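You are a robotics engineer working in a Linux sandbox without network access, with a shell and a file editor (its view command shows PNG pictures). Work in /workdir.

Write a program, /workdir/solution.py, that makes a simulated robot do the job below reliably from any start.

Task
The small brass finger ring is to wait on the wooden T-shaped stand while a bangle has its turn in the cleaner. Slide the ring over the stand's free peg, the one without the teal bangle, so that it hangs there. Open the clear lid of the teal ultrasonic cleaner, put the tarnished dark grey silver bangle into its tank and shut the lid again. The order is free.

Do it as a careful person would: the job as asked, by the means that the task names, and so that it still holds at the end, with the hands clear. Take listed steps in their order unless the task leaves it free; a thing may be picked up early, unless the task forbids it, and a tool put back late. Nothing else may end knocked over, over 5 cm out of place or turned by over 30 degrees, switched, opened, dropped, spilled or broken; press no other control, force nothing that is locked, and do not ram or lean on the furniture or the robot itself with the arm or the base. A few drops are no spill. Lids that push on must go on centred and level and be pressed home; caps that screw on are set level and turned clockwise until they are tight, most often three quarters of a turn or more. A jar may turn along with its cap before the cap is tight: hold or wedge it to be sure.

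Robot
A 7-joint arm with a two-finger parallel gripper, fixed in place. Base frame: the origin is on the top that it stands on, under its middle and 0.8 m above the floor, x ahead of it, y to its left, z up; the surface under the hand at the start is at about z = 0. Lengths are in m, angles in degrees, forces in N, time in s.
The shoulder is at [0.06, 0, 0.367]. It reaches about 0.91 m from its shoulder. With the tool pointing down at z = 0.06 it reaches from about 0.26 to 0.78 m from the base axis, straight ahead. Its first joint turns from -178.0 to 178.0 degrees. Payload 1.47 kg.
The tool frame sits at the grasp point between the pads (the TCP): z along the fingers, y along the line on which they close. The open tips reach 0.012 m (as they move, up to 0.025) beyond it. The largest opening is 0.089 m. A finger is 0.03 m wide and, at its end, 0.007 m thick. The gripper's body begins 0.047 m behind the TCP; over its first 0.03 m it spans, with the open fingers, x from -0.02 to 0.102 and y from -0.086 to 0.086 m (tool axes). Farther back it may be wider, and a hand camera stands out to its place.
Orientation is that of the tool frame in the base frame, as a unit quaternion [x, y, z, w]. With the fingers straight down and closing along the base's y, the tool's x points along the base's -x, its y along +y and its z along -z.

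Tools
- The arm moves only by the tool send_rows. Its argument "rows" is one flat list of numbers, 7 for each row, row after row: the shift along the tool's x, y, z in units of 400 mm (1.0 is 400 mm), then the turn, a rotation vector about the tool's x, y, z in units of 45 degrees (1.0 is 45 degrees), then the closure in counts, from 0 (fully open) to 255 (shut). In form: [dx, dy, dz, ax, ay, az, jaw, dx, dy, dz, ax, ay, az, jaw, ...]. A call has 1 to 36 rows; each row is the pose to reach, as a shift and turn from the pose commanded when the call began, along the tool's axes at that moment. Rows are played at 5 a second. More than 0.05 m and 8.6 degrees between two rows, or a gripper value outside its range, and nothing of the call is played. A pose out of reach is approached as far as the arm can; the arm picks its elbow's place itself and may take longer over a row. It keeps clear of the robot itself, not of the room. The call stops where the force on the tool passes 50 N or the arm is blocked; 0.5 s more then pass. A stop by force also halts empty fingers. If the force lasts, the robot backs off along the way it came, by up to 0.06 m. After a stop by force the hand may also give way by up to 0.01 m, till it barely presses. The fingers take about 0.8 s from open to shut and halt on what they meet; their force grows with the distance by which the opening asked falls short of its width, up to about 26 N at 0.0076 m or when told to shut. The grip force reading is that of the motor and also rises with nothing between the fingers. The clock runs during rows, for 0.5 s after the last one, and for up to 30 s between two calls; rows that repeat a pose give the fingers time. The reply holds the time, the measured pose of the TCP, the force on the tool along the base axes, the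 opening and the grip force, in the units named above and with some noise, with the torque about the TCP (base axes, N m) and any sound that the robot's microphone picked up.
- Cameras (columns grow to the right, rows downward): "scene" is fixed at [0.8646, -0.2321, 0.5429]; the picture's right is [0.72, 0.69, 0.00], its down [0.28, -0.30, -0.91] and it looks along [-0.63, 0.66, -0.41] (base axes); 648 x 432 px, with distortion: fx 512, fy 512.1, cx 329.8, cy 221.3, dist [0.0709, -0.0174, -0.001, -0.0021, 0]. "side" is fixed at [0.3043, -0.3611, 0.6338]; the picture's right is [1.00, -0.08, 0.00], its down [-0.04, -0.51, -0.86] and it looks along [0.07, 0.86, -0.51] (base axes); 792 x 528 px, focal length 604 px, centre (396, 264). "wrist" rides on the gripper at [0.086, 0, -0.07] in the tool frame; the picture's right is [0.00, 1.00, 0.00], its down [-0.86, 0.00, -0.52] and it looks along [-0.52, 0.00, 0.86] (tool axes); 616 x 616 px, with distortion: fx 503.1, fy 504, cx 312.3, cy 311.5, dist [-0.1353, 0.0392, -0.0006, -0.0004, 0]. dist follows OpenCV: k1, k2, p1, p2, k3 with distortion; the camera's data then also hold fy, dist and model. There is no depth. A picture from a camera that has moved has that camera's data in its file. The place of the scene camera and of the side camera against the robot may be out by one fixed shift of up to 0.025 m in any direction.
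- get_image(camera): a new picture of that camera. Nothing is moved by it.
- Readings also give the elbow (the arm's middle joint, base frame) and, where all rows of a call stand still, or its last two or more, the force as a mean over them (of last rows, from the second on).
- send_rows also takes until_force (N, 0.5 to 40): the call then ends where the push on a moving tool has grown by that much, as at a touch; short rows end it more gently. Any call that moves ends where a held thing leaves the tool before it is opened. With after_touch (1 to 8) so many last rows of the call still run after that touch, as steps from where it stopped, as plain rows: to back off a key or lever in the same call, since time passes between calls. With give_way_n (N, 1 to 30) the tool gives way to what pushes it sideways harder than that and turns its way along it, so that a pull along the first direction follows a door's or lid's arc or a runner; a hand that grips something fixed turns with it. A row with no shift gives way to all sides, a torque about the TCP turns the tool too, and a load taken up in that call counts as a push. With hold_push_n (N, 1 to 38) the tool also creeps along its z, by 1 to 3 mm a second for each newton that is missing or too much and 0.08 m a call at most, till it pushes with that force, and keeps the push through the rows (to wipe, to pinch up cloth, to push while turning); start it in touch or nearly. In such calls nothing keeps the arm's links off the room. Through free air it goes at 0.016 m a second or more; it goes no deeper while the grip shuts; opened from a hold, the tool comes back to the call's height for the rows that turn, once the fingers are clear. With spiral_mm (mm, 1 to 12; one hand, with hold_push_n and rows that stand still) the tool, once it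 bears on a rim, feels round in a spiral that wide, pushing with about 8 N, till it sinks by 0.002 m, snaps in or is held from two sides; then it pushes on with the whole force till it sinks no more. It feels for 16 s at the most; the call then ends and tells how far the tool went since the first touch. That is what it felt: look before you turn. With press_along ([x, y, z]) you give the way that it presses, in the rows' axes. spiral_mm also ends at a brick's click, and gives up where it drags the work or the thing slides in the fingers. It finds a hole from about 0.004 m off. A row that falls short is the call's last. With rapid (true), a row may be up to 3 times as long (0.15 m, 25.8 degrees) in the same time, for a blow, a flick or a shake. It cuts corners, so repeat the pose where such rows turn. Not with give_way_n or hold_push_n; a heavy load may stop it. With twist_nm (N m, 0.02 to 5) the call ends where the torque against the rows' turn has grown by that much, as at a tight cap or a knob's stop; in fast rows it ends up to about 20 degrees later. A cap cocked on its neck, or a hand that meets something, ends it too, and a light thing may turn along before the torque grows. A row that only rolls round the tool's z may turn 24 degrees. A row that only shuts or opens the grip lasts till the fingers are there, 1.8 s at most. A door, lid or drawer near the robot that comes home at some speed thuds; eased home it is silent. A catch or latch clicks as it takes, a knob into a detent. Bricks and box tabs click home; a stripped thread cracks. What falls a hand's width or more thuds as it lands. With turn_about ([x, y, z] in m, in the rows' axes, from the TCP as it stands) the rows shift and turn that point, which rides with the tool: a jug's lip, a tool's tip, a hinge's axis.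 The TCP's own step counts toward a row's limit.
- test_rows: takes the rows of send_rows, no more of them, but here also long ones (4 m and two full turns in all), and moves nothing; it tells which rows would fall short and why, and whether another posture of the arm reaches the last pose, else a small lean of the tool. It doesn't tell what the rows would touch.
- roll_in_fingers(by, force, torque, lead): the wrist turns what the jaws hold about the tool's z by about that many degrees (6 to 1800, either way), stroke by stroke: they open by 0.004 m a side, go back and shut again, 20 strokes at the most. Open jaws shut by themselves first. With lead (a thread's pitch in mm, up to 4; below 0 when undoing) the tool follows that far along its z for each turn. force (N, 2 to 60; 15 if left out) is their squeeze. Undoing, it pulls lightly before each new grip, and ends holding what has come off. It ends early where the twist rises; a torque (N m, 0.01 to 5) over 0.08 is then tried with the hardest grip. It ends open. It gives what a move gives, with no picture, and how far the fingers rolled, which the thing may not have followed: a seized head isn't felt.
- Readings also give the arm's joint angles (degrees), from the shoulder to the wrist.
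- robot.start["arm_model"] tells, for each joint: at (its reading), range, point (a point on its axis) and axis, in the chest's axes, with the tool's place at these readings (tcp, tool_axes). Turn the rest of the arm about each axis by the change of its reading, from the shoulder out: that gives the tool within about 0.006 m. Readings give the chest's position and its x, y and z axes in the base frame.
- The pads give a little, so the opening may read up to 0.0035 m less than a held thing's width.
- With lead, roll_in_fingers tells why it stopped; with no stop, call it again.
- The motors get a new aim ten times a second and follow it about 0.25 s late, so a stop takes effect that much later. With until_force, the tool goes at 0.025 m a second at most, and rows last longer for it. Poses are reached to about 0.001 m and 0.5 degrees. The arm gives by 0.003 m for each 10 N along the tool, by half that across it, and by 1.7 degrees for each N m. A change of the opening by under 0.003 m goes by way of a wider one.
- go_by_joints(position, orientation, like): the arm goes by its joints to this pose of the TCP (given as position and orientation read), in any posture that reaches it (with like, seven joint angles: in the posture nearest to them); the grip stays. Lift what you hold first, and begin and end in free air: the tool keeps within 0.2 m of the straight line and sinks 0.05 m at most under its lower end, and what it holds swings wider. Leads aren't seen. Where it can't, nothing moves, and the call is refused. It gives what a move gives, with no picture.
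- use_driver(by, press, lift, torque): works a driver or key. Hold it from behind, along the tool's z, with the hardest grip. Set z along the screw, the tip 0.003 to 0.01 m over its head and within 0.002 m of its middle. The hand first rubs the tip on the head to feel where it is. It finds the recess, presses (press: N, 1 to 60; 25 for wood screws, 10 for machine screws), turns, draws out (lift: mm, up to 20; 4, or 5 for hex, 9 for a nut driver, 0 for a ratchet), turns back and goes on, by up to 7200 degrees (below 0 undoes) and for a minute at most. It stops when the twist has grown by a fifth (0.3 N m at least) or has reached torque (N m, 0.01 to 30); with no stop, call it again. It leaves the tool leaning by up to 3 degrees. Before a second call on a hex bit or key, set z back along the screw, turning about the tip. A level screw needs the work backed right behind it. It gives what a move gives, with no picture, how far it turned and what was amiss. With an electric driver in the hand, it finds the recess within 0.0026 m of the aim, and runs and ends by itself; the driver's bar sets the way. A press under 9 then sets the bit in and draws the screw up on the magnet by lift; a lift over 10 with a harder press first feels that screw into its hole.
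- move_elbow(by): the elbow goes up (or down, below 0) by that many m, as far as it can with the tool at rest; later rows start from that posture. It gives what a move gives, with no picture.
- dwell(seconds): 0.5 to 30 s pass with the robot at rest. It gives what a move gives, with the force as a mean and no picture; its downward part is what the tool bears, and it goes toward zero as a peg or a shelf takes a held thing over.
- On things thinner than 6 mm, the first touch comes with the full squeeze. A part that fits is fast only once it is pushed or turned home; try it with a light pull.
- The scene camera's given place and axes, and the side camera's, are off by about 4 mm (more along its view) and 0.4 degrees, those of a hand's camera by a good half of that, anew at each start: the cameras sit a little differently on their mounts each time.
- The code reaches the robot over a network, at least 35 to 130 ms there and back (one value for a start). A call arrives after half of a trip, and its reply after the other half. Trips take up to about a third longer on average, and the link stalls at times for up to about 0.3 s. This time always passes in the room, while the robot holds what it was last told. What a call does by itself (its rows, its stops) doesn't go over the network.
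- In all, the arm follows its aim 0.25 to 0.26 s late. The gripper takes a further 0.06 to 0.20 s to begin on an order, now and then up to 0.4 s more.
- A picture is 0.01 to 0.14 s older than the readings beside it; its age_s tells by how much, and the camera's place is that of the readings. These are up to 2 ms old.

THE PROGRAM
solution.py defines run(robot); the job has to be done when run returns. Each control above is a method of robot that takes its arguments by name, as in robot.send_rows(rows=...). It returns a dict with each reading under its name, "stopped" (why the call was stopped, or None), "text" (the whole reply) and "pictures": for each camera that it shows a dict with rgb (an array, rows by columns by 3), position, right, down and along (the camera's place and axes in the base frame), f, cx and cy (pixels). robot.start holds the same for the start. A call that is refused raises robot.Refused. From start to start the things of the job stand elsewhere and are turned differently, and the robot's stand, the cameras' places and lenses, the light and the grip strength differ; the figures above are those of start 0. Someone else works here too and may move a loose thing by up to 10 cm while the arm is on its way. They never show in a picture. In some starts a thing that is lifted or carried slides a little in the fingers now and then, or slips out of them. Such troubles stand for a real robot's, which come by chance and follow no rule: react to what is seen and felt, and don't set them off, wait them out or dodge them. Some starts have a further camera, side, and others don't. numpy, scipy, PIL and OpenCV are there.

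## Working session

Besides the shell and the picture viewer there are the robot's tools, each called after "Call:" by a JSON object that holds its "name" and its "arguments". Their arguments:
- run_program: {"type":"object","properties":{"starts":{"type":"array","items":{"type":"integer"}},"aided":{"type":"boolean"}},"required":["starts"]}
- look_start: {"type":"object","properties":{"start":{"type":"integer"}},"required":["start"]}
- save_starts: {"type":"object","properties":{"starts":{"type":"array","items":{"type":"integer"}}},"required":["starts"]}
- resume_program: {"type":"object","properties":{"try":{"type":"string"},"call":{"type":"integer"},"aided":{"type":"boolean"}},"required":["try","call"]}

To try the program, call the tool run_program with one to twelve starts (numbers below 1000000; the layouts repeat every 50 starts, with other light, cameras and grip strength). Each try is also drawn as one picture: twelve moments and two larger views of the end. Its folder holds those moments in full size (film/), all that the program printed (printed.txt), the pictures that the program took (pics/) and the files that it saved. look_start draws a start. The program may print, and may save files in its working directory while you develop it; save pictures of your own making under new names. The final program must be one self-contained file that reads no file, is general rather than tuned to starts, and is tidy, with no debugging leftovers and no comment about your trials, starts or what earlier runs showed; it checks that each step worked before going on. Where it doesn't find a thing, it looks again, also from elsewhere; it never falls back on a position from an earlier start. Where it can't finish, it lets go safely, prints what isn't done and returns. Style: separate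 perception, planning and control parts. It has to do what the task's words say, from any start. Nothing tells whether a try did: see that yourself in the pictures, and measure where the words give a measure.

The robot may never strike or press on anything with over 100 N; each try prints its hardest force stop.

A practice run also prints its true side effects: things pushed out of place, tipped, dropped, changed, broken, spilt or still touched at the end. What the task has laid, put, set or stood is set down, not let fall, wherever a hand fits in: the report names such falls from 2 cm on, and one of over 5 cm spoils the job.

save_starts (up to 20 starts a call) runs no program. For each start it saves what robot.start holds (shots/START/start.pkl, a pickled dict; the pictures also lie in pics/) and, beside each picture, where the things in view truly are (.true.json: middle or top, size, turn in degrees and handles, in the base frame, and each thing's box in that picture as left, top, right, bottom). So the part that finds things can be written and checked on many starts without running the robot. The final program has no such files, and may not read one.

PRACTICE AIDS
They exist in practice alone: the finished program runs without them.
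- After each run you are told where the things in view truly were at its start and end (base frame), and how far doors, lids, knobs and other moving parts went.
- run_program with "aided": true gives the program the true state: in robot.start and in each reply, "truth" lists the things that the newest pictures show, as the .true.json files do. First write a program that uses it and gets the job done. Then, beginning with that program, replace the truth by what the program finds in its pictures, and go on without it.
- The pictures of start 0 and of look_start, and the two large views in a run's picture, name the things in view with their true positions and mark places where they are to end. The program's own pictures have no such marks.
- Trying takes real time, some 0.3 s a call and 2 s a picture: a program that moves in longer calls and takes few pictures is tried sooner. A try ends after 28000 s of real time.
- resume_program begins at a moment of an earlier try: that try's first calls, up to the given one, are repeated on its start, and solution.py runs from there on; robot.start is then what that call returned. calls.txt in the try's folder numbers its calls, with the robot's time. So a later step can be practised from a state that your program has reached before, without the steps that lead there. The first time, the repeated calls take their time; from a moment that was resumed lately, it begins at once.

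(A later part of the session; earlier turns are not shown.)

```bash
cd /workdir && cat src/2_perception.py
```

```text
# ---------------------------------------------------------------------------- perception

def camera_pose(picture):
    axes = np.c_[picture['right'], picture['down'], picture['along']]
    return rigid(picture['position'], Rotation.from_matrix(axes).as_matrix())


def sample(image, pixels):
    pixels = pixels.astype(np.float32)
    return cv2.remap(image, pixels[..., 0], pixels[..., 1], cv2.INTER_LINEAR, borderMode=cv2.BORDER_REPLICATE)


def disc(size):
    return cv2.getStructuringElement(cv2.MORPH_ELLIPSE, (size, size))


def ramp(values, low, high):
    return np.clip((values - low) / (high - low), 0, 1)


class View:
    """A white-balanced picture of the hand camera, with the poses of camera and tool."""

    def __init__(self, picture, tool, mount, gap):
        self.tool, self.pose, self.gap = tool, tool @ mount, gap
        self.focal = np.array([picture['f'], picture.get('fy', picture['f'])])
        self.centre = np.array([picture['cx'], picture['cy']])
        self.distortion = picture.get('dist', np.zeros(5))
        self.rgb = picture['rgb']
        pale = self.rgb[::4, ::4].reshape(-1, 3) + 1.0
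        pale = pale[pale.max(1) <= max(250, np.percentile(pale.max(1), 50))]
        pale = pale[pale.min(1) >= np.percentile(pale.min(1), 65)]
        self.white = np.median(pale, 0).astype(np.float32)
        self.clear = self._beside_hand()
        self.tones = {}

    def _beside_hand(self):
        mask = np.zeros(self.rgb.shape[:2], np.uint8)
        mask[4:-4, 4:-4] = 1
        for box in hand_boxes(self.gap)[:8]:
            pixels = self.project(apply(self.tool, lattice(box, 0.02)))
            cv2.fillConvexPoly(mask, cv2.convexHull(np.clip(pixels, -3000, 3000).astype(np.int32)), 0)
        return cv2.erode(mask, disc(7))

    def project(self, points):
        x, y = np.moveaxis(pinhole(apply(inverse(self.pose), points)), -1, 0)
        k1, k2, p1, p2, k3 = self.distortion
        square = np.minimum(x * x + y * y, 1.5)
        gain = 1 + square * (k1 + square * (k2 + square * k3))
        return np.stack([x * gain + 2 * p1 * x * y + p2 * (square + 2 * x * x),
                         y * gain + 2 * p2 * x * y + p1 * (square + 2 * y * y)], -1) * self.focal + self.centre

    def shows(self, pixels, mask=1):
        """Which pixels lie in the picture, beside the hand and in a mask."""
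        columns, rows = np.moveaxis(np.clip(pixels, 0, np.array(self.clear.shape[::-1]) - 1).astype(int), -1, 0)
        return (self.clear * mask)[rows, columns] > 0

    def tone(self, name):
        """The picture in one tone, on a scale where the table's brightness is about 1."""
        if name not in self.tones:
            self.tones[name] = self._in_tone(name)
        return self.tones[name]

    def _in_tone(self, name):
        red, green, blue = cv2.split(cv2.GaussianBlur(self.rgb / self.white, (0, 0), 0.8))
        light = (red + green + blue) / 3
        total = 3 * light + 0.15
        return {
            'light': lambda: light,
            'dark': lambda: -light,
            'any': lambda: np.log(np.dstack([red, green, blue]) + 0.05),
            'shade': lambda: np.log(light + 0.05),
            'tint': lambda: 10 * (red - blue) / total,
            'warm': lambda: red - blue,
            'red': lambda: red - (green + blue) / 2,
            'yellowness': lambda: (green - blue) / total,
            'ruddiness': lambda: (red - green) / total,
            'colour': lambda: (np.max([red, green, blue], 0) - np.min([red, green, blue], 0)) / total,
            'teal': lambda: ramp((np.minimum(green, blue) - red) / total, 0.015, 0.045),
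            'wood': lambda: ramp((red - blue) / total, 0.06, 0.13) * ramp(red, 0.4, 0.6),
        }[name]()

    def bare(self):
        """Where the picture shows nothing but table: smooth, colourless and not dark."""
        light = self.tone('light')
        rough = cv2.morphologyEx(np.log(light + 0.1), cv2.MORPH_GRADIENT, disc(5)) > 0.25
        return (~rough & (self.tone('colour') < 0.045) & (light > 0.2)).astype(np.uint8)

    def read(self, tone, points):
        """The tone at a 2D array of points in space, and which of them are in sight."""
        pixels = self.project(points)
        return sample(self.tone(tone), pixels), self.shows(pixels)


def find_edges(view, shape, pose, reach, contrast, tone):
    """Pairs a shape's outline with the nearby edges in a picture.

    Gives the outline's points, their edges' pixels and normals, and the outline's number of
    points in sight.
    """
    points, beyond = shape.outline(inverse(pose) @ view.pose)
    pixels = view.project(apply(pose, points))
    normals = unit(view.project(apply(pose, beyond)) - pixels)
    seen = view.shows(pixels)
    points, pixels, normals = points[seen], pixels[seen], normals[seen]
    if not seen.any():
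        return points, pixels, normals, 0
    steps = np.arange(-reach - 1, reach + 1.1, 0.5)
    profile = sample(view.tone(tone or shape.tone), pixels[:, None] + normals[:, None] * steps[:, None])
    fall = profile[:, :-2] - profile[:, 2:]
    if tone == 'any':
        fall = abs(fall).mean(-1)
    peak, height = fall.argmax(1), fall.max(1)
    weight = np.maximum(fall - 0.5 * height[:, None], 0) * (abs(np.arange(fall.shape[1]) - peak[:, None]) <= 4)
    offset = weight @ steps[1:-1] / (weight.sum(1) + 1e-9)
    found = (height > contrast) & (peak > 0) & (peak < fall.shape[1] - 1)
    return points[found], (pixels + normals * offset[:, None])[found], normals[found], len(points)


Fit = collections.namedtuple('Fit', 'pose support count')


def fit_pose(views, shapes, guess, slack, reaches=(10, 6, 4, 3), contrast=0.015, tone=None):
    """Moves shapes from a guessed pose onto their edges in the views.

    slack holds the likely errors of the guess along and about its axes, in mm and degrees.
    The fit's support is the share of the count of outline points in sight that lie on edges.
    """
    scale = np.r_[np.array(slack[:3]) / 1000, np.radians(slack[3:])]
    state = np.zeros(6)
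    for reach in reaches:
        pairs = [(view, *find_edges(view, shape, guess @ twist(state * scale), reach, contrast, tone))
                 for view in views for shape in shapes]

        def misses(trial):
            pose = guess @ twist(trial * scale)
            return np.concatenate([((view.project(apply(pose, points)) - pixels) * normals).sum(1)
                                   for view, points, pixels, normals, _ in pairs])

        slope = (np.array([misses(state + 0.01 * axis) for axis in np.eye(6)]) - misses(state)).T / 0.01
        for _ in range(6):
            miss = misses(state)
            weighted = slope.T * 0.2 / (1 + (miss / max(0.8, reach / 4)) ** 2)
            state = state - np.linalg.solve(weighted @ slope + np.eye(6), weighted @ miss + state)
    count = sum(pair[-1] for pair in pairs)
    return Fit(guess @ twist(state * scale), np.sum(abs(misses(state)) < 1.5) / max(count, 1), count)


def calibrate_mount(views, mount):
    """Corrects the camera's place on the hand by where the open fingers show."""
    for view in views:
        view.clear = np.zeros_like(view.clear)
        view.clear[4:int(0.95 * len(view.clear)), 4:-4] = 1
        view.pose = np.eye(4)
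    shape = fingers(views[0].gap)
    seen_from_camera = Solid(shape.tone, *[apply(inverse(mount), part) for part in shape.parts])
    fit = fit_pose(views, [seen_from_camera], np.eye(4), (3, 3, 3, 0.15, 0.15, 0.15), (30, 15, 6, 3, 3))
    return mount @ inverse(fit.pose), fit.support


def plane_grid(plane, half, cell):
    """A square array of points in the xy plane of a pose."""
    ticks = np.arange(-half, half + cell / 2, cell)
    x, y = np.meshgrid(ticks, ticks)
    return apply(plane, np.stack([x, y, 0 * x], -1)).astype(np.float32)


def match_pattern(views, pattern, cell=0.004, size=320):
    """The upright pose at which a pattern fits the views best, and its score.

    A pattern has layers, each with a tone, a height and weighted groups of points.
    """
    centre = np.mean([view.pose[:2, 3] for view in views], 0)
    spectra = []
    for tone, height, _ in pattern:
        grid = plane_grid(shift(*centre, height), cell * (size - 1) / 2, cell)
        values, seen = map(np.array, zip(*[view.read(tone, grid) for view in views]))
        spectra.append(np.fft.rfft2((values * seen).sum(0) / np.maximum(seen.sum(0), 1)))
    best = None, -np.inf
    for yaw in range(0, 360, 5):
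        product = 0
        for spectrum, (_, _, groups) in zip(spectra, pattern):
            kernel = np.zeros((size, size), np.float32)
            for points, weight in groups:
                columns, rows = -np.round(apply(turn('z', yaw), points)[:, :2] / cell).astype(int).T
                np.add.at(kernel, (rows, columns), weight / len(points))
            product = product + spectrum * np.fft.rfft2(kernel)
        score = np.fft.irfft2(product)
        if score.max() > best[1]:
            best = shift(*grid.reshape(-1, 3)[score.argmax(), :2]) @ turn('z', yaw), score.max()
    return best


def refit_cleaner(views, guess):
    return fit_pose(views, CLEANER + [TAB], guess, (5, 5, 0.3, 0.01, 0.01, 4))


def find_cleaner(views):
    guess, score = match_pattern(views, CLEANER_PATTERN)
    fits = [refit_cleaner(views, guess @ turn('z', yaw)) for yaw in (0, 180)]
    fit = max(fits, key=lambda fit: fit.support)
    print('cleaner', round(score, 2), [float(round(f.support, 2)) for f in fits], fit.count)  # DEV
    return fit.pose if score > 0.5 and fit.support > 0.55 else None


def refit_stand(views, guess):
    return fit_pose(views, STAND, guess, (6, 6, 2, 1, 1, 4), (14, 10, 6, 4, 3))


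def find_stand(views):
    guess, score = match_pattern(views, STAND_PATTERN)
    fit = refit_stand(views, guess)
    print('stand', round(score, 2), round(fit.support, 2), fit.count)  # DEV
    return fit.pose if score > 0.5 and fit.support > 0.55 else None


def loops(view, hoop, plane, half, tones=('shade', 'tint'), stretches=(np.eye(3),), cell=0.001):
    """The strongest thin loops that show in a plane, each as its strength and its points.

    A loop is the hoop's circle under one of the stretches.
    """
    def moved(image, offset):
        return np.roll(image, -np.round(offset[1::-1] / cell).astype(int), (0, 1))

    grid, spokes = plane_grid(plane, half, cell), circle(16)
    outlines = [spokes @ stretch * hoop.radius for stretch in stretches]
    strength, choice = np.zeros(grid.shape[:2], np.float32), np.zeros(grid.shape[:2], int)
    for tone in tones:
        image, seen = view.read(tone, grid)
        thin = cv2.morphologyEx(image, cv2.MORPH_CLOSE, disc(9)) - cv2.morphologyEx(image, cv2.MORPH_OPEN, disc(9))
        thin = cv2.GaussianBlur(thin * seen, (0, 0), 1.0)
        ridges = [thin - np.maximum(moved(thin, 0.007 * spoke), moved(thin, -0.007 * spoke)) for spoke in spokes]
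        for index, outline in enumerate(outlines):
            score = np.sort(np.dstack([moved(ridge, offset) for ridge, offset in zip(ridges, outline)]))[..., 3:8].mean(-1)
            choice[score > strength] = index
            strength = np.maximum(strength, score)
    peaks = (strength > 0.1) & (strength == cv2.dilate(strength, disc(15)))
    found = [(score, centre + outlines[index] @ plane[:3, :3].T)
             for score, centre, index in zip(strength[peaks], grid[peaks], choice[peaks])]
    return sorted(found, key=lambda loop: -loop[0])[:8]


def colour_mismatch(view, hoop, pose):
    """How far the colour at a pose is from the hoop's; below 1 is a match."""
    core = apply(pose, circle(96) * hoop.radius)[None]
    (yellow, seen), (ruddy, _) = view.read('yellowness', core), view.read('ruddiness', core)
    colour = np.array([yellow[seen].mean(), ruddy[seen].mean()]) if seen.any() else np.ones(2)
    view.last_colour = colour  # DEV
    return np.linalg.norm((colour - hoop.colour) / hoop.colour_slack)


def find_hoops(view, hoop, plane, half):
    """Poses of what looks like the hoop lying in a plane, the best colour match first."""
    found = []
    for strength, points in loops(view, hoop, plane, half):
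        guess = rigid(points.mean(0), plane[:3, :3])
        reach = round(0.003 * view.focal[0] / separation(view.pose, guess)[0])
        fit = fit_pose([view], [hoop], guess, (3, 3, 0.1, 0.1, 0.1, 0.01), (reach, reach // 2 + 1, 3), 0.04)
        mismatch = colour_mismatch(view, hoop, fit.pose)
        if mismatch < 1.1 or hoop is BANGLE or strength > 0.25: print('   ', hoop.name, np.round(fit.pose[:3, 3], 4), 'strength %.2f support %.2f' % (strength, fit.support), fit.count, view.last_colour.round(3), 'mismatch %.2f' % mismatch)  # DEV
        if fit.support > 0.45 and mismatch < 1:
            found.append((mismatch, fit.pose))
    return [pose for _, pose in sorted(found, key=lambda entry: entry[0])]


def hoops_on_table(view, hoop, centre, half):
    return find_hoops(view, hoop, shift(centre[0], centre[1], hoop.wire), half)


def hoops_lying(view, hoop, centre, world):
    """Poses of what looks like the hoop lying near a point: on the table, the tank's floor or the stand's foot."""
    found = [pose for pose in hoops_on_table(view, hoop, centre, 0.2) if world.distance(pose[:3, 3]) > 0]
    for frame, half in ((world.cleaner @ shift(z=TANK_FLOOR), [0.066, 0.043]), (world.stand @ shift(z=0.016), [0.074, 0.042])):
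        if np.linalg.norm(frame[:2, 3] - centre[:2]) < 0.2:
            found += [pose for pose in find_hoops(view, hoop, frame @ shift(z=hoop.wire), 0.09)
                      if (abs(inverse(frame) @ pose)[:2, 3] < half).all()]
    return sorted(found, key=lambda pose: colour_mismatch(view, hoop, pose))


def ellipse_stretches(hoop):
    """The stretches of a hoop's circle that raising and tilting it can bring about."""
    step = 0.003 / hoop.radius
    stretches = []
    for scale, squash in itertools.product(np.arange(1, 1.55, 0.8 * step), np.arange(0, 0.7, step)):
        count = int(1 + 2.5 * squash / step)
        stretches += [scale * (np.eye(3) - squash * np.outer(axis, axis)) for axis in circle(2 * count)[:count]]
    return stretches


def hoops_in_space(views, hoop, centre):
    """Rough poses of hoops that may lie raised or tilted, from the ellipses that they make in two views."""
    eyes = np.array([view.pose[:3, 3] for view in views])
    table, stretches = shift(centre[0], centre[1]), ellipse_stretches(hoop)
    for pair in itertools.product(*[loops(view, hoop, table, 0.15, ['tint'], stretches) for view in views]):
        rays = np.array([points.mean(0) for _, points in pair]) - eyes
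        lengths = np.linalg.lstsq(rays.T * [1, -1], eyes[1] - eyes[0], rcond=None)[0]
        nearest = eyes + rays * lengths[:, None]
        if np.linalg.norm(nearest[0] - nearest[1]) < 0.004:
            yield shift(*nearest.mean(0))
            for view, (_, points) in zip(views, pair):
                flat = pinhole(apply(inverse(view.pose), points))
                for tilt in cv2.solvePnPGeneric(circle(16) * hoop.radius, flat, np.eye(3), None, flags=cv2.SOLVEPNP_IPPE)[1]:
                    yield rigid(nearest.mean(0), view.pose[:3, :3] @ cv2.Rodrigues(np.nan_to_num(tilt))[0])


def place_of(views, hoop, centre, world):
    """The hoop's pose, with its axis upwards, from two views, or None."""
    first, second = [hoops_lying(view, hoop, centre, world) for view in views]
    for one, other in itertools.product(first, second):
        if separation(one, other)[0] < 0.0035:
            return one
    fits = [fit_pose(views, [hoop], guess, (3, 3, 3, 10, 10, 0.01), (6, 4, 3, 3), 0.04)
            for guess in hoops_in_space(views, hoop, centre)]
    for pose, support, count in sorted(fits, key=lambda fit: -fit.support):
        if support > 0.4: print('    loose', hoop.name, fmt(pose), 'support %.2f' % support, count, 'mismatch %.2f' % colour_mismatch(views[0], hoop, pose))  # DEV
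        if support > 0.55 and count > 120 and -0.003 < pose[2, 3] < 0.12 and colour_mismatch(views[0], hoop, pose) < 1:
            if np.ptp(apply(pose, circle(16) * hoop.radius)[:, 2]) < 0.0035:
                pose = shift(*pose[:3, 3])
            sunk = hoop.wire - apply(pose, circle(16) * hoop.radius)[:, 2].min()
            return shift(z=max(0, sunk)) @ (pose if pose[2, 2] > 0 else pose @ DOWN)
    return next(iter(second + first), None)


def place_again(view, hoop, place):
    """The hoop's place refined by a close view; it stays as it was where the view is unclear."""
    seen = [pose for pose in find_hoops(view, hoop, place, 0.07) if separation(pose, place)[0] < 0.01]
    if not seen and view.shows(view.project(apply(place, circle(32) * hoop.radius)), view.bare).mean() > 0.5:
        raise Trouble(f'the {hoop.name} is no longer where it was seen')
    return next(iter(seen), place)


def held_pose(view, hoop, expected):
    """The pose of a held hoop in the tool frame, or None."""
    guess = view.tool @ expected
    fits = [fit_pose([view], [hoop], guess @ shift(x), (3, 0.5, 3, 8, 8, 0.01), (8, 6, 4, 3, 3), 0.04, 'any')
            for x in np.arange(-0.012, 0.0121, 0.003)]
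    fit = max(fits, key=lambda fit: fit.support - 15 * separation(fit.pose, guess)[0])
    print('    held', hoop.name, fmt(inverse(view.tool) @ fit.pose), 'support %.2f' % fit.support, fit.count, 'gap', view.gap)  # DEV
    return inverse(view.tool) @ fit.pose if fit.support > 0.4 else None


def lid_is_shut(view, cleaner):
    """Whether the lid's white tab shows where it lies when the lid is shut."""
    fit = fit_pose([view], [TAB], cleaner, (1, 1, 1, 0.01, 0.01, 0.1), (5, 3), contrast=0.06)
    strip = lattice([-0.026, 0.026, -0.074, -0.061, 0.097, 0.097], 0.001)
    light = view.read('light', apply(fit.pose, strip)[None])[0][0]
    contrast = np.percentile(light[abs(strip[:, 0]) < 0.016], 5) / np.median(light[abs(strip[:, 0]) > 0.021])
    print('    tab', fmt(inverse(cleaner) @ fit.pose), 'support %.2f' % fit.support, fit.count, 'contrast %.2f' % contrast)  # DEV
    return fit.support > 0.4 and contrast > 1.15 and separation(fit.pose, cleaner)[0] < 0.0025


def bangle_in_tank(view, cleaner):
    floor = cleaner @ shift(z=TANK_FLOOR + BANGLE.wire)
    found = loops(view, BANGLE, floor, 0.08)
    print('    tank', [(float(round(s, 2)), (1000 * (p.mean(0) - floor[:3, 3])).round()) for s, p in found])  # DEV
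    return any(strength > 0.15 and np.linalg.norm(points.mean(0) - floor[:3, 3]) < 0.045 for strength, points in found)


def ring_on_peg(view, stand, peg):
    """Whether the ring shows hanging somewhere along a peg."""
    height = PEG[0, 2] + 0.003 + RING.wire - RING.radius
    fits = [fit_pose([view], [RING], stand @ shift(peg, y, height) @ turn('x', 90), (1, 0.5, 2, 8, 15, 0.01), (4, 3), 0.04, 'any')
            for y in np.arange(PEG[1, 1], PEG[0, 1], 0.003)]
    fit = max(fits, key=lambda fit: fit.support)
    print('    hanging', fmt(inverse(stand) @ fit.pose), 'support %.2f' % fit.support, fit.count)  # DEV
    return fit.support > 0.48


def free_peg(view, stand):
    """The x, in the stand's frame, of the peg without the teal bangle."""
    def teal_hoop(x):
        centres = lattice([x - 0.004, x + 0.004, -0.028, 0.012, 0.183, 0.191], 0.002)[:, None]
        spokes = circle(32)[:, [0, 2, 1]]
        on, off = [np.multiply(*view.read('teal', apply(stand, centres + spokes * radius))) for radius in (0.032, 0.022)]
        return (on - off).mean(1).max()

    left, right = teal_hoop(-PEG_X), teal_hoop(PEG_X)
    print('    teal %.2f %.2f' % (left, right))  # DEV
    if abs(left - right) < 0.2:
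        raise Trouble('cannot tell which peg is free')
    return -PEG_X if left < right else PEG_X


class FreeSpace:
    """Space is known to be empty where some view shows bare table, or the hoop at its place, behind it."""

    def __init__(self, views, hoop=None, place=None):
        self.views, self.bare = views, []
        for view in views:
            bare = view.bare.copy()
            if hoop is not None:
                own = view.project(apply(place, circle(32) * (hoop.width / 2 + 0.004)))
                cv2.fillConvexPoly(bare, own.astype(np.int32), 1)
            self.bare.append(cv2.erode(bare, disc(9)))

    def doubts(self, points):
        """Which of the points may be taken by something that stands on the table."""
        doubtful = np.ones(points.shape[:-1], bool)
        for share, (view, bare) in itertools.product((1, 0.6, 0.3), zip(self.views, self.bare)):
            doubtful[doubtful] = ~view.shows(view.project(points[doubtful] * [1, 1, share]), bare)
        return doubtful
```

```bash
cd /workdir && cat src/3_planning.py
```

```text
# ------------------------------------------------------------------------------ planning

TRAVEL_HEIGHT = 0.14
CARRY_HEIGHT = 0.035
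SQUEEZE = 0.004
DEEP_HOLD = 0.014
OVER_RIM = 0.107
THREADING = [(-0.046, 0.2215), (-0.0375, 0.218), (-0.0292, 0.213), (-0.014, 0.212), (-0.014, 0.2095)]  # y and z on the stand


class Kinematics:
    """The arm's joint chain. Postures are seven joint angles in degrees."""

    EASY = np.array([0, 20, 0, 110, 0, 50, 0.])
    STIFFNESS = np.array([0, 0.2, 2, 0.2, 0.3, 0.05, 0.05])
    MARGINS = np.array([[30, 20, 30, 45, 30, 100, 30], [30, 20, 30, 10, 30, 20, 30]])

    def __init__(self, start):
        model = start['arm_model']
        chest = rigid(start['chest position'], np.transpose(start['chest axes']))
        self.known = np.array(model['at'])
        self.low, self.high = np.transpose(model['range'])
        self.points = apply(chest, model['point'])
        self.axes = unit(np.array(model['axis']) @ chest[:3, :3].T)
        self.tool = chest @ rigid(model['tcp'], np.transpose(model['tool_axes']))
        self.shoulder, elbow, wrist = self.points[[0, 3, 5]]
        sideways, self.hand_length = np.split(apply(inverse(self.tool), wrist), [2])
        self.span = sum(map(np.linalg.norm, (elbow - self.shoulder, wrist - elbow, sideways)))

    def chain(self, posture):
        """The joints' points and axes and the tool's pose."""
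        moved, points, axes = np.eye(4), [], []
        for point, axis, angle in zip(self.points, self.axes, np.radians(posture - self.known)):
            points.append(apply(moved, point))
            axes.append(moved[:3, :3] @ axis)
            rotation = cv2.Rodrigues(axis * angle)[0]
            moved = moved @ rigid(point - rotation @ point, rotation)
        return np.array(points), np.array(axes), moved @ self.tool

    def wrist_angle(self, pose):
        """About where the last joint stands in a pose that points down."""
        return wrap(heading(pose[:3, 3] - self.shoulder) - heading(pose[:, 0]))

    def _crowding(self, posture):
        return posture - np.clip(posture, self.low + self.MARGINS[0], self.high - self.MARGINS[1])

    def strain(self, posture):
        """How awkward a posture is: far from the easy one or near the joints' limits."""
        return (self.STIFFNESS @ (posture - self.EASY) ** 2 + 20 * np.sum(self._crowding(posture) ** 2)) / 1e4

    def refine(self, pose, posture):
        """The least strained posture near the given one that reaches the pose, or None."""
        for _ in range(40):
            points, axes, tool = self.chain(posture)
            error = np.r_[pose[:3, 3] - tool[:3, 3], 0.3 * cv2.Rodrigues(pose[:3, :3] @ tool[:3, :3].T)[0].ravel()]
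            jacobian = np.c_[np.cross(axes, tool[:3, 3] - points), 0.3 * axes].T * np.radians(1)
            crowding = self._crowding(posture)
            pull = self.STIFFNESS * (posture - self.EASY) + 20 * crowding
            give = self.STIFFNESS + 20 * (crowding != 0) + 0.5
            weight = 1e9
            step = np.linalg.solve(weight * jacobian.T @ jacobian + np.diag(give), weight * jacobian.T @ error - pull)
            posture = np.clip(posture + step / max(1, abs(step).max() / 20), self.low + 1, self.high - 1)
            if abs(step).max() < 0.5:
                break
        distance, angle = separation(self.chain(posture)[2], pose)
        return posture if distance < 0.003 and angle < 0.6 else None

    def follow(self, poses, posture):
        """The postures that lead on from one through some poses, or None."""
        postures = []
        for pose in poses:
            posture = None if posture is None else self.refine(pose, posture)
            postures.append(posture)
        return None if posture is None else postures

    def solve(self, pose):
        """The least strained posture that reaches the pose, or None."""
        if np.linalg.norm(pose[:3, 3] + pose[:3, 2] * self.hand_length - self.shoulder) > self.span - 0.006:
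            return None
        bearing = heading(pose[:3, 3] - self.shoulder)
        found = []
        for forearm in (0, -70, 70):
            seed = self.EASY + [bearing, 0, 0, 0, forearm, 0, 0]
            roll = inverse(self.chain(seed)[2]) @ pose
            seed[6] = np.clip(heading([roll[0, 0] + roll[1, 1], roll[1, 0] - roll[0, 1]]), -160, 160)
            found.append(self.refine(pose, seed))
        return min((posture for posture in found if posture is not None), key=self.strain, default=None)


class World:
    """What is known of the bench."""

    def __init__(self):
        self.cleaner = self.stand = self.free_peg = None
        self.lid = 0.0
        self.sightings = {RING: [], BANGLE: []}

    def distance(self, points):
        """Signed distance of points from the known obstacles."""
        if self.cleaner is None:
            return np.ones(points.shape[:-1])
        return np.min([cleaner_distance(apply(inverse(self.cleaner), points)),
                       lid_distance(apply(inverse(self.cleaner @ lid_turn(self.lid)), points)),
                       stand_distance(apply(inverse(self.stand), points), self.free_peg)], 0)


# hold: the hoop's pose in the tool frame; yaw: the tool's turn about the hoop's axis;
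# square: whether the hoop is held level, across its middle.
Grasp = collections.namedtuple('Grasp', 'hold yaw lean opening width square')


def tool_at(place, grasp):
    """The tool's pose for a grasp on a hoop that lies at a place."""
    return place @ turn('z', grasp.yaw) @ DOWN @ inverse(grasp.hold)


def grasps_on(hoop):
    """All grasps worth trying: across the hoop or on the bangle's wire, upright or leaning."""
    styles = [(0, hoop.width + (0.0085 if hoop is RING else 0.012), hoop.width)]
    if hoop is BANGLE:
        styles += [(side * hoop.radius, 0.018, 2 * hoop.wire) for side in (-1, 1)]
    for offset, opening, width in styles:
        tips = shift(z=fingertip(width))
        holds = [(0, tips @ shift(x)) for x in (0, 0.006, -0.006, 0.011, -0.011)]
        holds += [(side * lean, tips @ shift(-0.015 * side) @ turn('y', -side * lean) @ shift(0.0008 * side))
                  for lean in (8, 15, 22, 30, 40, 50, 58) for side in (1, -1)]
        for (lean, hold), yaw in itertools.product(holds, range(0, 360, 15)):
            yield Grasp(hold @ shift(0, offset, -hoop.wire), yaw, lean, opening, width, offset == 0 and lean == 0)


@functools.cache
def hooks_in(hoop):
    """Tool poses, over a hoop that lies on the xy plane, with a corner of the shut fingers set to draw it along x."""
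    tip = lattice([-0.015, 0.015, -0.007, 0.007, fingertip(0) - 0.01, fingertip(0)], 0.001)
    poses = []
    for yaw, roll, pitch, side in itertools.product(range(0, 360, 30), range(-48, 49, 12), (12, 22, 35, 48, 62), (1, -1)):
        pose = turn('z', yaw) @ turn('x', roll) @ turn('y', side * pitch) @ DOWN
        points = apply(pose, tip)
        x, y, z = points[points[:, 2] < points[:, 2].min() + 0.0025].T
        offset = np.array([hoop.radius - 0.004 - x.max(), -y.mean(), -z.min()])
        if np.hypot(x + offset[0], y + offset[1]).max() < hoop.radius:
            poses.append(shift(*offset) @ pose)
    return np.array(poses)


def lowest(pose, gap):
    """The height of the hand's lowest point."""
    return apply(pose, hand_points(gap))[:, 2].min()


def at_height(pose, gap, height):
    """The pose moved up or down until the hand's lowest point is at a height."""
    return shift(z=height - lowest(pose, gap)) @ pose


def drawn_back(pose, gap, height):
    """The pose drawn back along the tool, by 3 cm at least, until the hand's lowest point is at a height."""
    return pose @ shift(z=min(-0.03, (height - lowest(pose, gap)) / pose[2, 2]))


def lid_turn(angle):
    return HINGE @ turn('x', -angle) @ inverse(HINGE)


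class LidSwing:
    """Poses in which the fingers cage the lid's tab, in line with the lid."""

    OPENING, CAGE = 0.024, 0.012

    def __init__(self, cleaner, roll, lean):
        self.hinge, self.roll, self.lean = cleaner @ HINGE, roll, lean

    def at(self, angle, back=0.0):
        """The pose at a lid angle, drawn back from the tab by a distance."""
        lean = np.interp(angle, [20, 90], [0, self.lean])
        radius = np.interp(angle, [8, 24], [0.129, 0.118]) + 0.016 * abs(np.sin(np.radians(lean))) + back
        dip = np.interp(angle, [0, 30], [10, 0])
        return (self.hinge @ turn('x', -angle) @ shift(y=-radius) @ turn('x', -dip) @ turn('z', -lean)
                @ turn('x', -90) @ turn('z', self.roll) @ shift(z=-0.025))

    def clear_of(self, angle):
        """A pose in free air before the tab."""
        pose = self.at(angle, 0.06)
        return at_height(pose, self.OPENING, max(TRAVEL_HEIGHT, lowest(pose, self.OPENING)))

    def arc(self, start, end):
        return [self.at(angle) for angle in np.linspace(start, end, int(abs(end - start) / 2) + 2)]

    def angle_of(self, tool):
        _, y, z = apply(inverse(self.hinge) @ tool, [0, 0, 0.025])
        return heading([-y, z])


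def at_stand(stand, x, y, z, roll=90):
    """A pose that faces the stand, pitched down so as to suit both a peg's shaft and its raised end."""
    return stand @ shift(x, y, z) @ turn('x', -110) @ turn('z', roll)


def at_cleaner(cleaner, x, y, z):
    """A pose that points down, with the camera away from the open lid."""
    return cleaner @ shift(x, y, z) @ turn('z', -90) @ DOWN


def cheapest_way(toll, start, end):
    """The cells of the cheapest way between two cells of a map of tolls."""
    toll = np.pad(toll[1:-1, 1:-1], 1, constant_values=np.inf)
    steps = [step for step in itertools.product((-1, 0, 1), repeat=2) if any(step)]
    cost = np.full(toll.shape, np.inf)
    cost[end] = 0
    for _ in range(2 * len(toll)):
        cost = np.min([cost] + [np.roll(cost, step, (0, 1)) + toll * np.hypot(*step) for step in steps], 0)
    way = [start]
    while way[-1] != end:
        row, column = way[-1]
        down, right = min(steps, key=lambda step: cost[row + step[0], column + step[1]] + toll[row, column] * np.hypot(*step))
        way.append((row + down, column + right))
    return way


class Planner:
    """Chooses viewpoints, grasps and routes that the arm reaches and that keep clear."""

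    CLUTTER_HEIGHT = 0.1

    def __init__(self, kinematics, world, mount):
        self.kinematics, self.world, self.mount = kinematics, world, mount

    def room(self, points):
        return self.world.distance(points).min()

    def doubt(self, points, space):
        """How many of the points may meet something unknown on the bench."""
        return space.doubts(points[points[:, 2] < self.CLUTTER_HEIGHT]).sum()

    def forearm_room(self, posture):
        joints = self.kinematics.chain(posture)[0]
        forearm = np.linspace(joints[3], joints[5], 8)[2:]
        return min(self.room(forearm), forearm[:, 2].min() - self.CLUTTER_HEIGHT) - 0.05

    def travel_room(self, posture, gap):
        """The room round hand and forearm, with everything low on the bench counted as taken."""
        hand = apply(self.kinematics.chain(posture)[2], hand_points(gap))
        column = box_distance(hand - self.kinematics.shoulder, [-0.07, 0.07, -0.07, 0.07, -1, 0.07]).min()
        return min(self.room(hand), hand[:, 2].min() - self.CLUTTER_HEIGHT, column, self.forearm_room(posture))

    def route(self, start, end, gap):
        """The postures to go through, by the joints, from one posture to another."""
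        def tucked(posture):
            bearing = heading(self.kinematics.chain(posture)[2][:3, 3] - self.kinematics.shoulder)
            return np.array([bearing, -30, 0, 140, 0, 35, posture[6]])

        def raised(height, *postures):
            higher = [self.kinematics.refine(shift(z=height) @ self.kinematics.chain(posture)[2], posture) for posture in postures]
            return [posture for posture in higher if posture is not None]

        def divided(path, step):
            return [posture for a, b in zip(path, path[1:])
                    for posture in np.linspace(a, b, int(abs(b - a).max() / step) + 2)[1:]]

        needed = min(0.025, self.travel_room(start, gap) - 0.003, self.travel_room(end, gap) - 0.003)
        for vias in ([], raised(0.05, (start + end) / 2), raised(0.12, (start + end) / 2), raised(0.1, start, end),
                     [tucked(start)], [tucked(end)], [tucked(start), tucked(end)],
                     [*raised(0.1, start), tucked(start), tucked(end), *raised(0.1, end)]):
            if all(self.travel_room(posture, gap) >= needed for posture in divided([start, *vias, end], 5)):
                return divided([start, *vias, end], 60)
        return None

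    def is_straight(self, start, end, posture, gap):
        """Whether the hand can go from one pose to another in a straight line."""
        poses = [blend(start, end, share) for share in np.linspace(0, 1, 9)[1:]]
        hand = np.vstack([apply(pose, hand_points(gap)) for pose in poses])
        print('    straight', self.room(hand))  # DEV
        return self.room(hand) > 0.006 and self.kinematics.follow(poses, posture) is not None

    def ranked(self, choices, posture, gap):
        """Of (pose, penalty) pairs, the clear and reachable (pose, posture) pairs, best first."""
        rated = []
        for pose, penalty in sorted(choices, key=lambda choice: choice[1]):
            goal = self.kinematics.solve(pose) if len(rated) < 12 else None
            if goal is not None and self.travel_room(goal, gap) > 0.02:
                rated.append((penalty + self.kinematics.strain(goal) + abs(goal - posture).max() / 2000, pose, goal))
        return [entry[1:] for entry in sorted(rated, key=lambda entry: entry[0])]

    def camera_on(self, target, distance, yaw, pitch):
        """The tool's pose from which the camera sees a target, pitched from straight down towards yaw."""
        camera = shift(*target) @ turn('z', yaw) @ turn('y', -pitch) @ DOWN @ turn('z', 90) @ shift(z=-distance)
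        return camera @ inverse(self.mount)

    def survey_poses(self, tool):
        """High views all over the arm's reach, those nearest to the tool first."""
        own = heading(tool[:3, 3] - self.kinematics.shoulder)
        for bearing in sorted(range(-75, 76, 30), key=lambda bearing: abs(bearing - np.clip(own, -30, 30) - 1)):
            target = apply(shift(*self.kinematics.shoulder[:2]) @ turn('z', bearing), [0.5, 0, 0])
            yield self.camera_on(target, 0.53, bearing, 9)

    def viewpoints(self, target, distance, direction, unlike=None):
        """Poses that show a target, with penalties for straying from a direction and for a blocked sight.

        Those that see it from much the same side as the view given as unlike are left out.
        """
        bearing = heading(np.subtract(target, self.kinematics.shoulder))
        for yaw, pitch, extra in itertools.product(bearing + np.arange(-135, 136, 45), (-35, -18, 0, 18, 35), (0, 0.08)):
            pose = self.camera_on(target, distance + extra, yaw, pitch)
            camera = pose @ self.mount
            if unlike is None or -camera[:3, 2] @ unit(unlike.pose[:3, 3] - target) < np.cos(np.radians(22)):
                blocked = self.room(np.linspace(target, camera[:3, 3], 30)[3:]) < 0.008
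                yield pose, np.linalg.norm(camera[:3, 2] + unit(direction)) + 3 * extra + blocked

    def cheapest_reach(self, choices, space):
        """Of (cost, pose, gap, result) choices, the result of the best one that the hand can come down to, or None."""
        best, least = None, np.inf
        for cost, pose, gap, result in sorted(choices, key=lambda choice: choice[0]):
            hand = apply(pose, hand_points(gap))
            if cost < least and self.room(hand[::8] + [0, 0, 0.006]) > 0.004:
                room = self.room(np.vstack([hand + [0, 0, 0.006]] + [hand - back * pose[:3, 2] for back in (0.02, 0.05, 0.09)]))
                cost += self.doubt(hand, space) / 30 + 30 * max(0, 0.02 - room) if room > 0.004 else np.inf
                postures = cost < least and self.descent(pose, gap)
                if postures and cost + max(map(self.kinematics.strain, postures)) < least:
                    best, least = result, cost + max(map(self.kinematics.strain, postures))
        print('    reach', best[1:] if isinstance(best, Grasp) else best and (fmt(best[0]), best[1].round(3)), 'cost %.2f' % least)  # DEV
        return best

    def grasp(self, hoop, place, goal, space, failed):
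        """The grasp that is least likely to disturb anything and needs little turning towards a goal pose, or None."""
        choices = []
        for grasp in grasps_on(hoop):
            pose = tool_at(place, grasp)
            cost = 50 * abs(grasp.hold[0, 3]) if grasp.square else 1.5 + abs(grasp.lean) / 20
            cost += abs(self.kinematics.wrist_angle(pose) - self.kinematics.wrist_angle(goal)) / 400
            cost += sum(grasp.width == other.width and abs(wrap(2 * (grasp.yaw - other.yaw))) < 50
                        for spot, other in failed if separation(spot, place)[0] < 0.005)
            if pose[2, 2] < -0.5 and lowest(pose, grasp.opening) > -0.003:
                choices.append((cost, pose, grasp.opening, grasp))
        return self.cheapest_reach(choices, space)

    def drag(self, hoop, place, space):
        """A pose in which the shut fingers hook the hoop, and the shift that draws it towards the open."""
        wire = apply(place, circle(16) * hoop.radius)
        column = place[:3, 3] + np.outer([0.03, 0.08, 0.14, 0.2], [0, 0, 1])
        slides = [slide for slide in np.r_[circle(16) * 0.038, circle(16) * 0.02]
                  if self.room(np.linspace(wire, wire + slide, 4)[1:]) > -0.001]
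        for slide in sorted(slides, key=lambda slide: -np.log(self.world.distance(column + slide).clip(0.002)).sum())[:16:2]:
            floor = shift(*place[:2, 3], wire[:, 2].min() - hoop.wire) @ turn('z', heading(slide))
            choices = [(abs(pose[2, 2] + 0.8), pose, 0, (pose, slide)) for pose in floor @ hooks_in(hoop)
                       if lowest(pose, 0) > -0.003 and self.room(apply(pose, hand_points(0)[::4]) + slide + [0, 0, 0.008]) > 0.004]
            best = self.cheapest_reach(choices, space)
            if best is not None:
                return best
        raise Trouble(f'the {hoop.name} lies where the hand cannot get at it')

    def descent(self, pose, gap):
        """The postures at the bottom and top of a descent along the tool to a pose, or None."""
        postures = self.kinematics.follow([pose, drawn_back(pose, gap, TRAVEL_HEIGHT)], self.kinematics.solve(pose))
        if postures and self.forearm_room(postures[0]) > 0 and self.travel_room(postures[1], gap) > 0.012:
            return postures
        return None

    def handy_spot(self, hoop, grasp, near, space):
        """The tool's pose for laying a held hoop on a bare place nearby that the arm reaches with ease."""
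        patch = np.vstack([circle(32) * radius for radius in np.arange(0.005, hoop.width / 2 + 0.035, 0.006)])
        rated = []
        for step in lattice([-0.3, 0.3, -0.3, 0.3, 0, 0], 0.02):
            spot = shift(*(near[:2, 3] + step[:2]), hoop.wire)
            radius = np.linalg.norm(spot[:2, 3] - self.kinematics.shoulder[:2])
            cost = 20 * space.doubts(apply(spot, patch)).mean() + np.linalg.norm(step)
            cost += 10 * max(0, abs(radius - 0.48) - 0.15) + 30 * max(0, 0.08 - self.room(spot[None, :3, 3]))
            rated.append((cost, spot))
        for _, spot in sorted(rated, key=lambda entry: entry[0])[:60]:
            pose = tool_at(spot, grasp._replace(yaw=heading(near[:, 1]) + 90))
            if self.room(apply(pose, hand_points(grasp.opening))) > 0.015 and self.descent(pose, grasp.opening):
                return pose
        raise Trouble(f'there is no place to lay the {hoop.name} down')

    def low_way(self, start, end, load, space):
        """Spots on the table over which a load, given in the tool frame, gets best from one pose to another."""
        outline = np.vstack([apply(pose, load) - pose[:3, 3] * [1, 1, 0] for pose in (start, blend(start, end, 0.5), end)])
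        cell = 0.01
        grid = plane_grid(shift(*(start + end)[:2, 3] / 2), 0.45, cell)
        toll = 1.0 + 100 * (abs(np.linalg.norm((grid - self.kinematics.shoulder)[..., :2], axis=-1) - 0.48) > 0.26)
        for height in (CARRY_HEIGHT, 0.06, 0.085):
            footprint = np.zeros((41, 41))
            columns, rows = np.clip(outline[abs(outline[:, 2] - height) < 0.0125, :2] / cell + 20.5, 0, 40).astype(int).T
            footprint[rows, columns] = 1
            layer = grid + [0, 0, height]
            taken = 0.1 * space.doubts(layer) + 5.0 * (self.world.distance(layer) < 0.008)
            toll += cv2.filter2D(taken, -1, cv2.dilate(footprint, disc(3)))
        ends = [tuple(np.round((pose[:2, 3] - grid[0, 0, :2]) / cell).astype(int)[::-1]) for pose in (start, end)]
        return np.array([start[:2, 3], *[grid[index][:2] for index in cheapest_way(toll, *ends)[1:-1]], end[:2, 3]])

    def low_path(self, start, posture, end, hoop, grasp, space):
        """Poses that carry a hoop just above the table to beneath an end pose, or None."""
        end = at_height(end, grasp.width, CARRY_HEIGHT)
        load = np.r_[hand_points(grasp.width), apply(grasp.hold, circle(24) * hoop.width / 2)]
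        way = self.low_way(start, end, load, space)
        spin = wrap(heading(end[:, 1]) - heading(start[:, 1]))
        for detour, turning in itertools.product((0, -360 * np.sign(spin)), ((0.1, 0.9), (0, 0.5), (0.5, 1))):
            shares = np.linspace(0, 1, int(max(len(way) / 3, abs(spin + detour) / 20)) + 2)[1:]
            path = []
            for share, turned in zip(shares, ramp(shares, *turning)):
                pose = turn('z', detour * turned) @ blend(start, end, turned)
                pose[:2, 3] = way[round(share * (len(way) - 1))]
                path.append(at_height(pose, grasp.width, CARRY_HEIGHT))
            swept = np.vstack([apply(blend(a, b, share), load) for a, b in zip([start] + path, path) for share in (0.33, 0.67, 1)])
            print('      low', detour, turning, len(path), 'room %.3f' % self.room(swept), 'doubt', self.doubt(swept, space))  # DEV
            clear = self.room(swept) > min(0.006, self.room(apply(start, load)) - 0.001) and self.doubt(swept, space) < 150
            if clear and self.kinematics.follow(path, posture):
                return path
        return None

    def lid_swing(self):
        """The way of holding the tab that is easiest on the arm over the lid's whole travel."""
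        rated = []
        for roll in (0, 180):
            for lean in (0, 15, -15, 25, -25):
                swing = LidSwing(self.world.cleaner, roll, lean)
                poses = [swing.at(angle) for angle in np.linspace(0, LID_OPEN, 8)] + [swing.clear_of(max(LID_OPEN + 1, self.world.lid))]
                postures = self.kinematics.follow(poses, self.kinematics.solve(poses[0]))
                if postures and self.ranked([(poses[-1], 0)], postures[-1], swing.OPENING):
                    hand = np.vstack([apply(inverse(self.world.stand) @ pose, hand_points(swing.OPENING)) for pose in poses])
                    room = stand_distance(hand, self.world.free_peg).min()
                    strain = np.mean([self.kinematics.strain(posture) for posture in postures])
                    if room > 0.01:
                        rated.append((strain + abs(lean) / 1000 + 10 * max(0, 0.04 - room), swing))
        if not rated:
            raise Trouble('the arm cannot follow the lid')
        print('    swings', [(s.roll, s.lean, float(round(c, 3))) for c, s in rated])  # DEV
        return min(rated, key=lambda entry: entry[0])[1]
```

```bash
cd /workdir && cat src/4_control.py
```

```text
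# ------------------------------------------------------------------------------- control

class Arm:
    """Moves the tool and the fingers and keeps the latest readings."""

    ROW_UNITS = np.r_[[0.4] * 3, [np.radians(45)] * 3]

    def __init__(self, robot):
        self.robot = robot
        self.opening = WIDE_OPEN
        self._read(robot.start)
        self.aim = self.pose
        self.trail = []

    def _read(self, reply):
        self.pose = rigid(reply['position'], Rotation.from_quat(reply['orientation']).as_matrix())
        self.posture = np.array(reply['joint angles'])
        self.gap, self.squeeze = reply['finger_gap'], reply['grip_force']
        return reply['stopped']

    @property
    def span(self):
        """The gap between the fingers, rounded for planning."""
        return round(self.gap, 3)

    def _path(self, poses, step):
        path = [self.aim]
        for pose in poses:
            last = path[-1]
            distance, angle = separation(last, pose)
            count = int(max(distance / step, angle / 7.5)) + 1
            path += [blend(last, pose, k / count) for k in range(1, count + 1)]
        return path[1:]

    def _play(self, path, **options):
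        closure = 255 * (1 - self.opening / WIDE_OPEN)
        for first in range(0, len(path), 36):
            part = path[first:first + 36]
            rows = [np.r_[untwist(inverse(self.aim) @ pose) / self.ROW_UNITS, closure] for pose in part]
            stopped = self._read(self.robot.send_rows(rows=np.ravel(rows).tolist(), **options))
            self.aim = self.pose if stopped else part[-1]
            if stopped:
                return stopped
        return None

    def move(self, *poses, step=0.02, **options):
        """Goes through poses in straight lines, by a step in each row."""
        path = self._path(poses, step)
        stopped = self._play(path + path[-1:] * 2, **options)
        distance, angle = separation(self.pose, poses[-1])
        if stopped or distance > 0.01 or angle > 4:
            self.aim = self.pose
            raise Trouble(stopped or 'the arm fell short of its aim')

    def trim(self, pose, tolerance=0.001):
        """Corrects for the arm's sag until the tool stands at a pose."""
        for _ in range(4):
            print('      trim', (1000 * (self.pose - pose)[:3, 3]).round(1), round(separation(self.pose, pose)[1], 2))  # DEV
            if separation(self.pose, pose)[0] < tolerance:
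                break
            self.aim = self.pose
            self.move(pose, step=0.002)

    def feel(self, *poses, force, step=0.004):
        """Goes slowly through poses until the tool touches something; tells whether it did."""
        return bool(self._play(self._path(poses, step), until_force=force))

    def mark(self):
        """Notes the present pose as part of the way back out of a tight place."""
        self.trail.append(self.aim)

    def back_out(self):
        while self.trail:
            self.move(self.trail[-1], step=np.clip(separation(self.aim, self.trail[-1])[0] / 5, 0.003, 0.02))
            self.trail.pop()

    def grip(self, opening):
        self.opening = opening
        self._play([self.aim] * 3)

    def swing(self, pose, posture):
        """Goes to a pose by the joints."""
        stopped = self._read(self.robot.go_by_joints(
            position=pose[:3, 3].tolist(), orientation=Rotation.from_matrix(pose[:3, :3]).as_quat().tolist(),
            like=posture.tolist()))
        self.aim = self.pose if stopped else pose
        if stopped:
            raise Trouble(stopped)

    def picture(self):
        self._read(self.robot.dwell(seconds=0.5))
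        return self.robot.get_image(camera='wrist')['pictures']['wrist']
```

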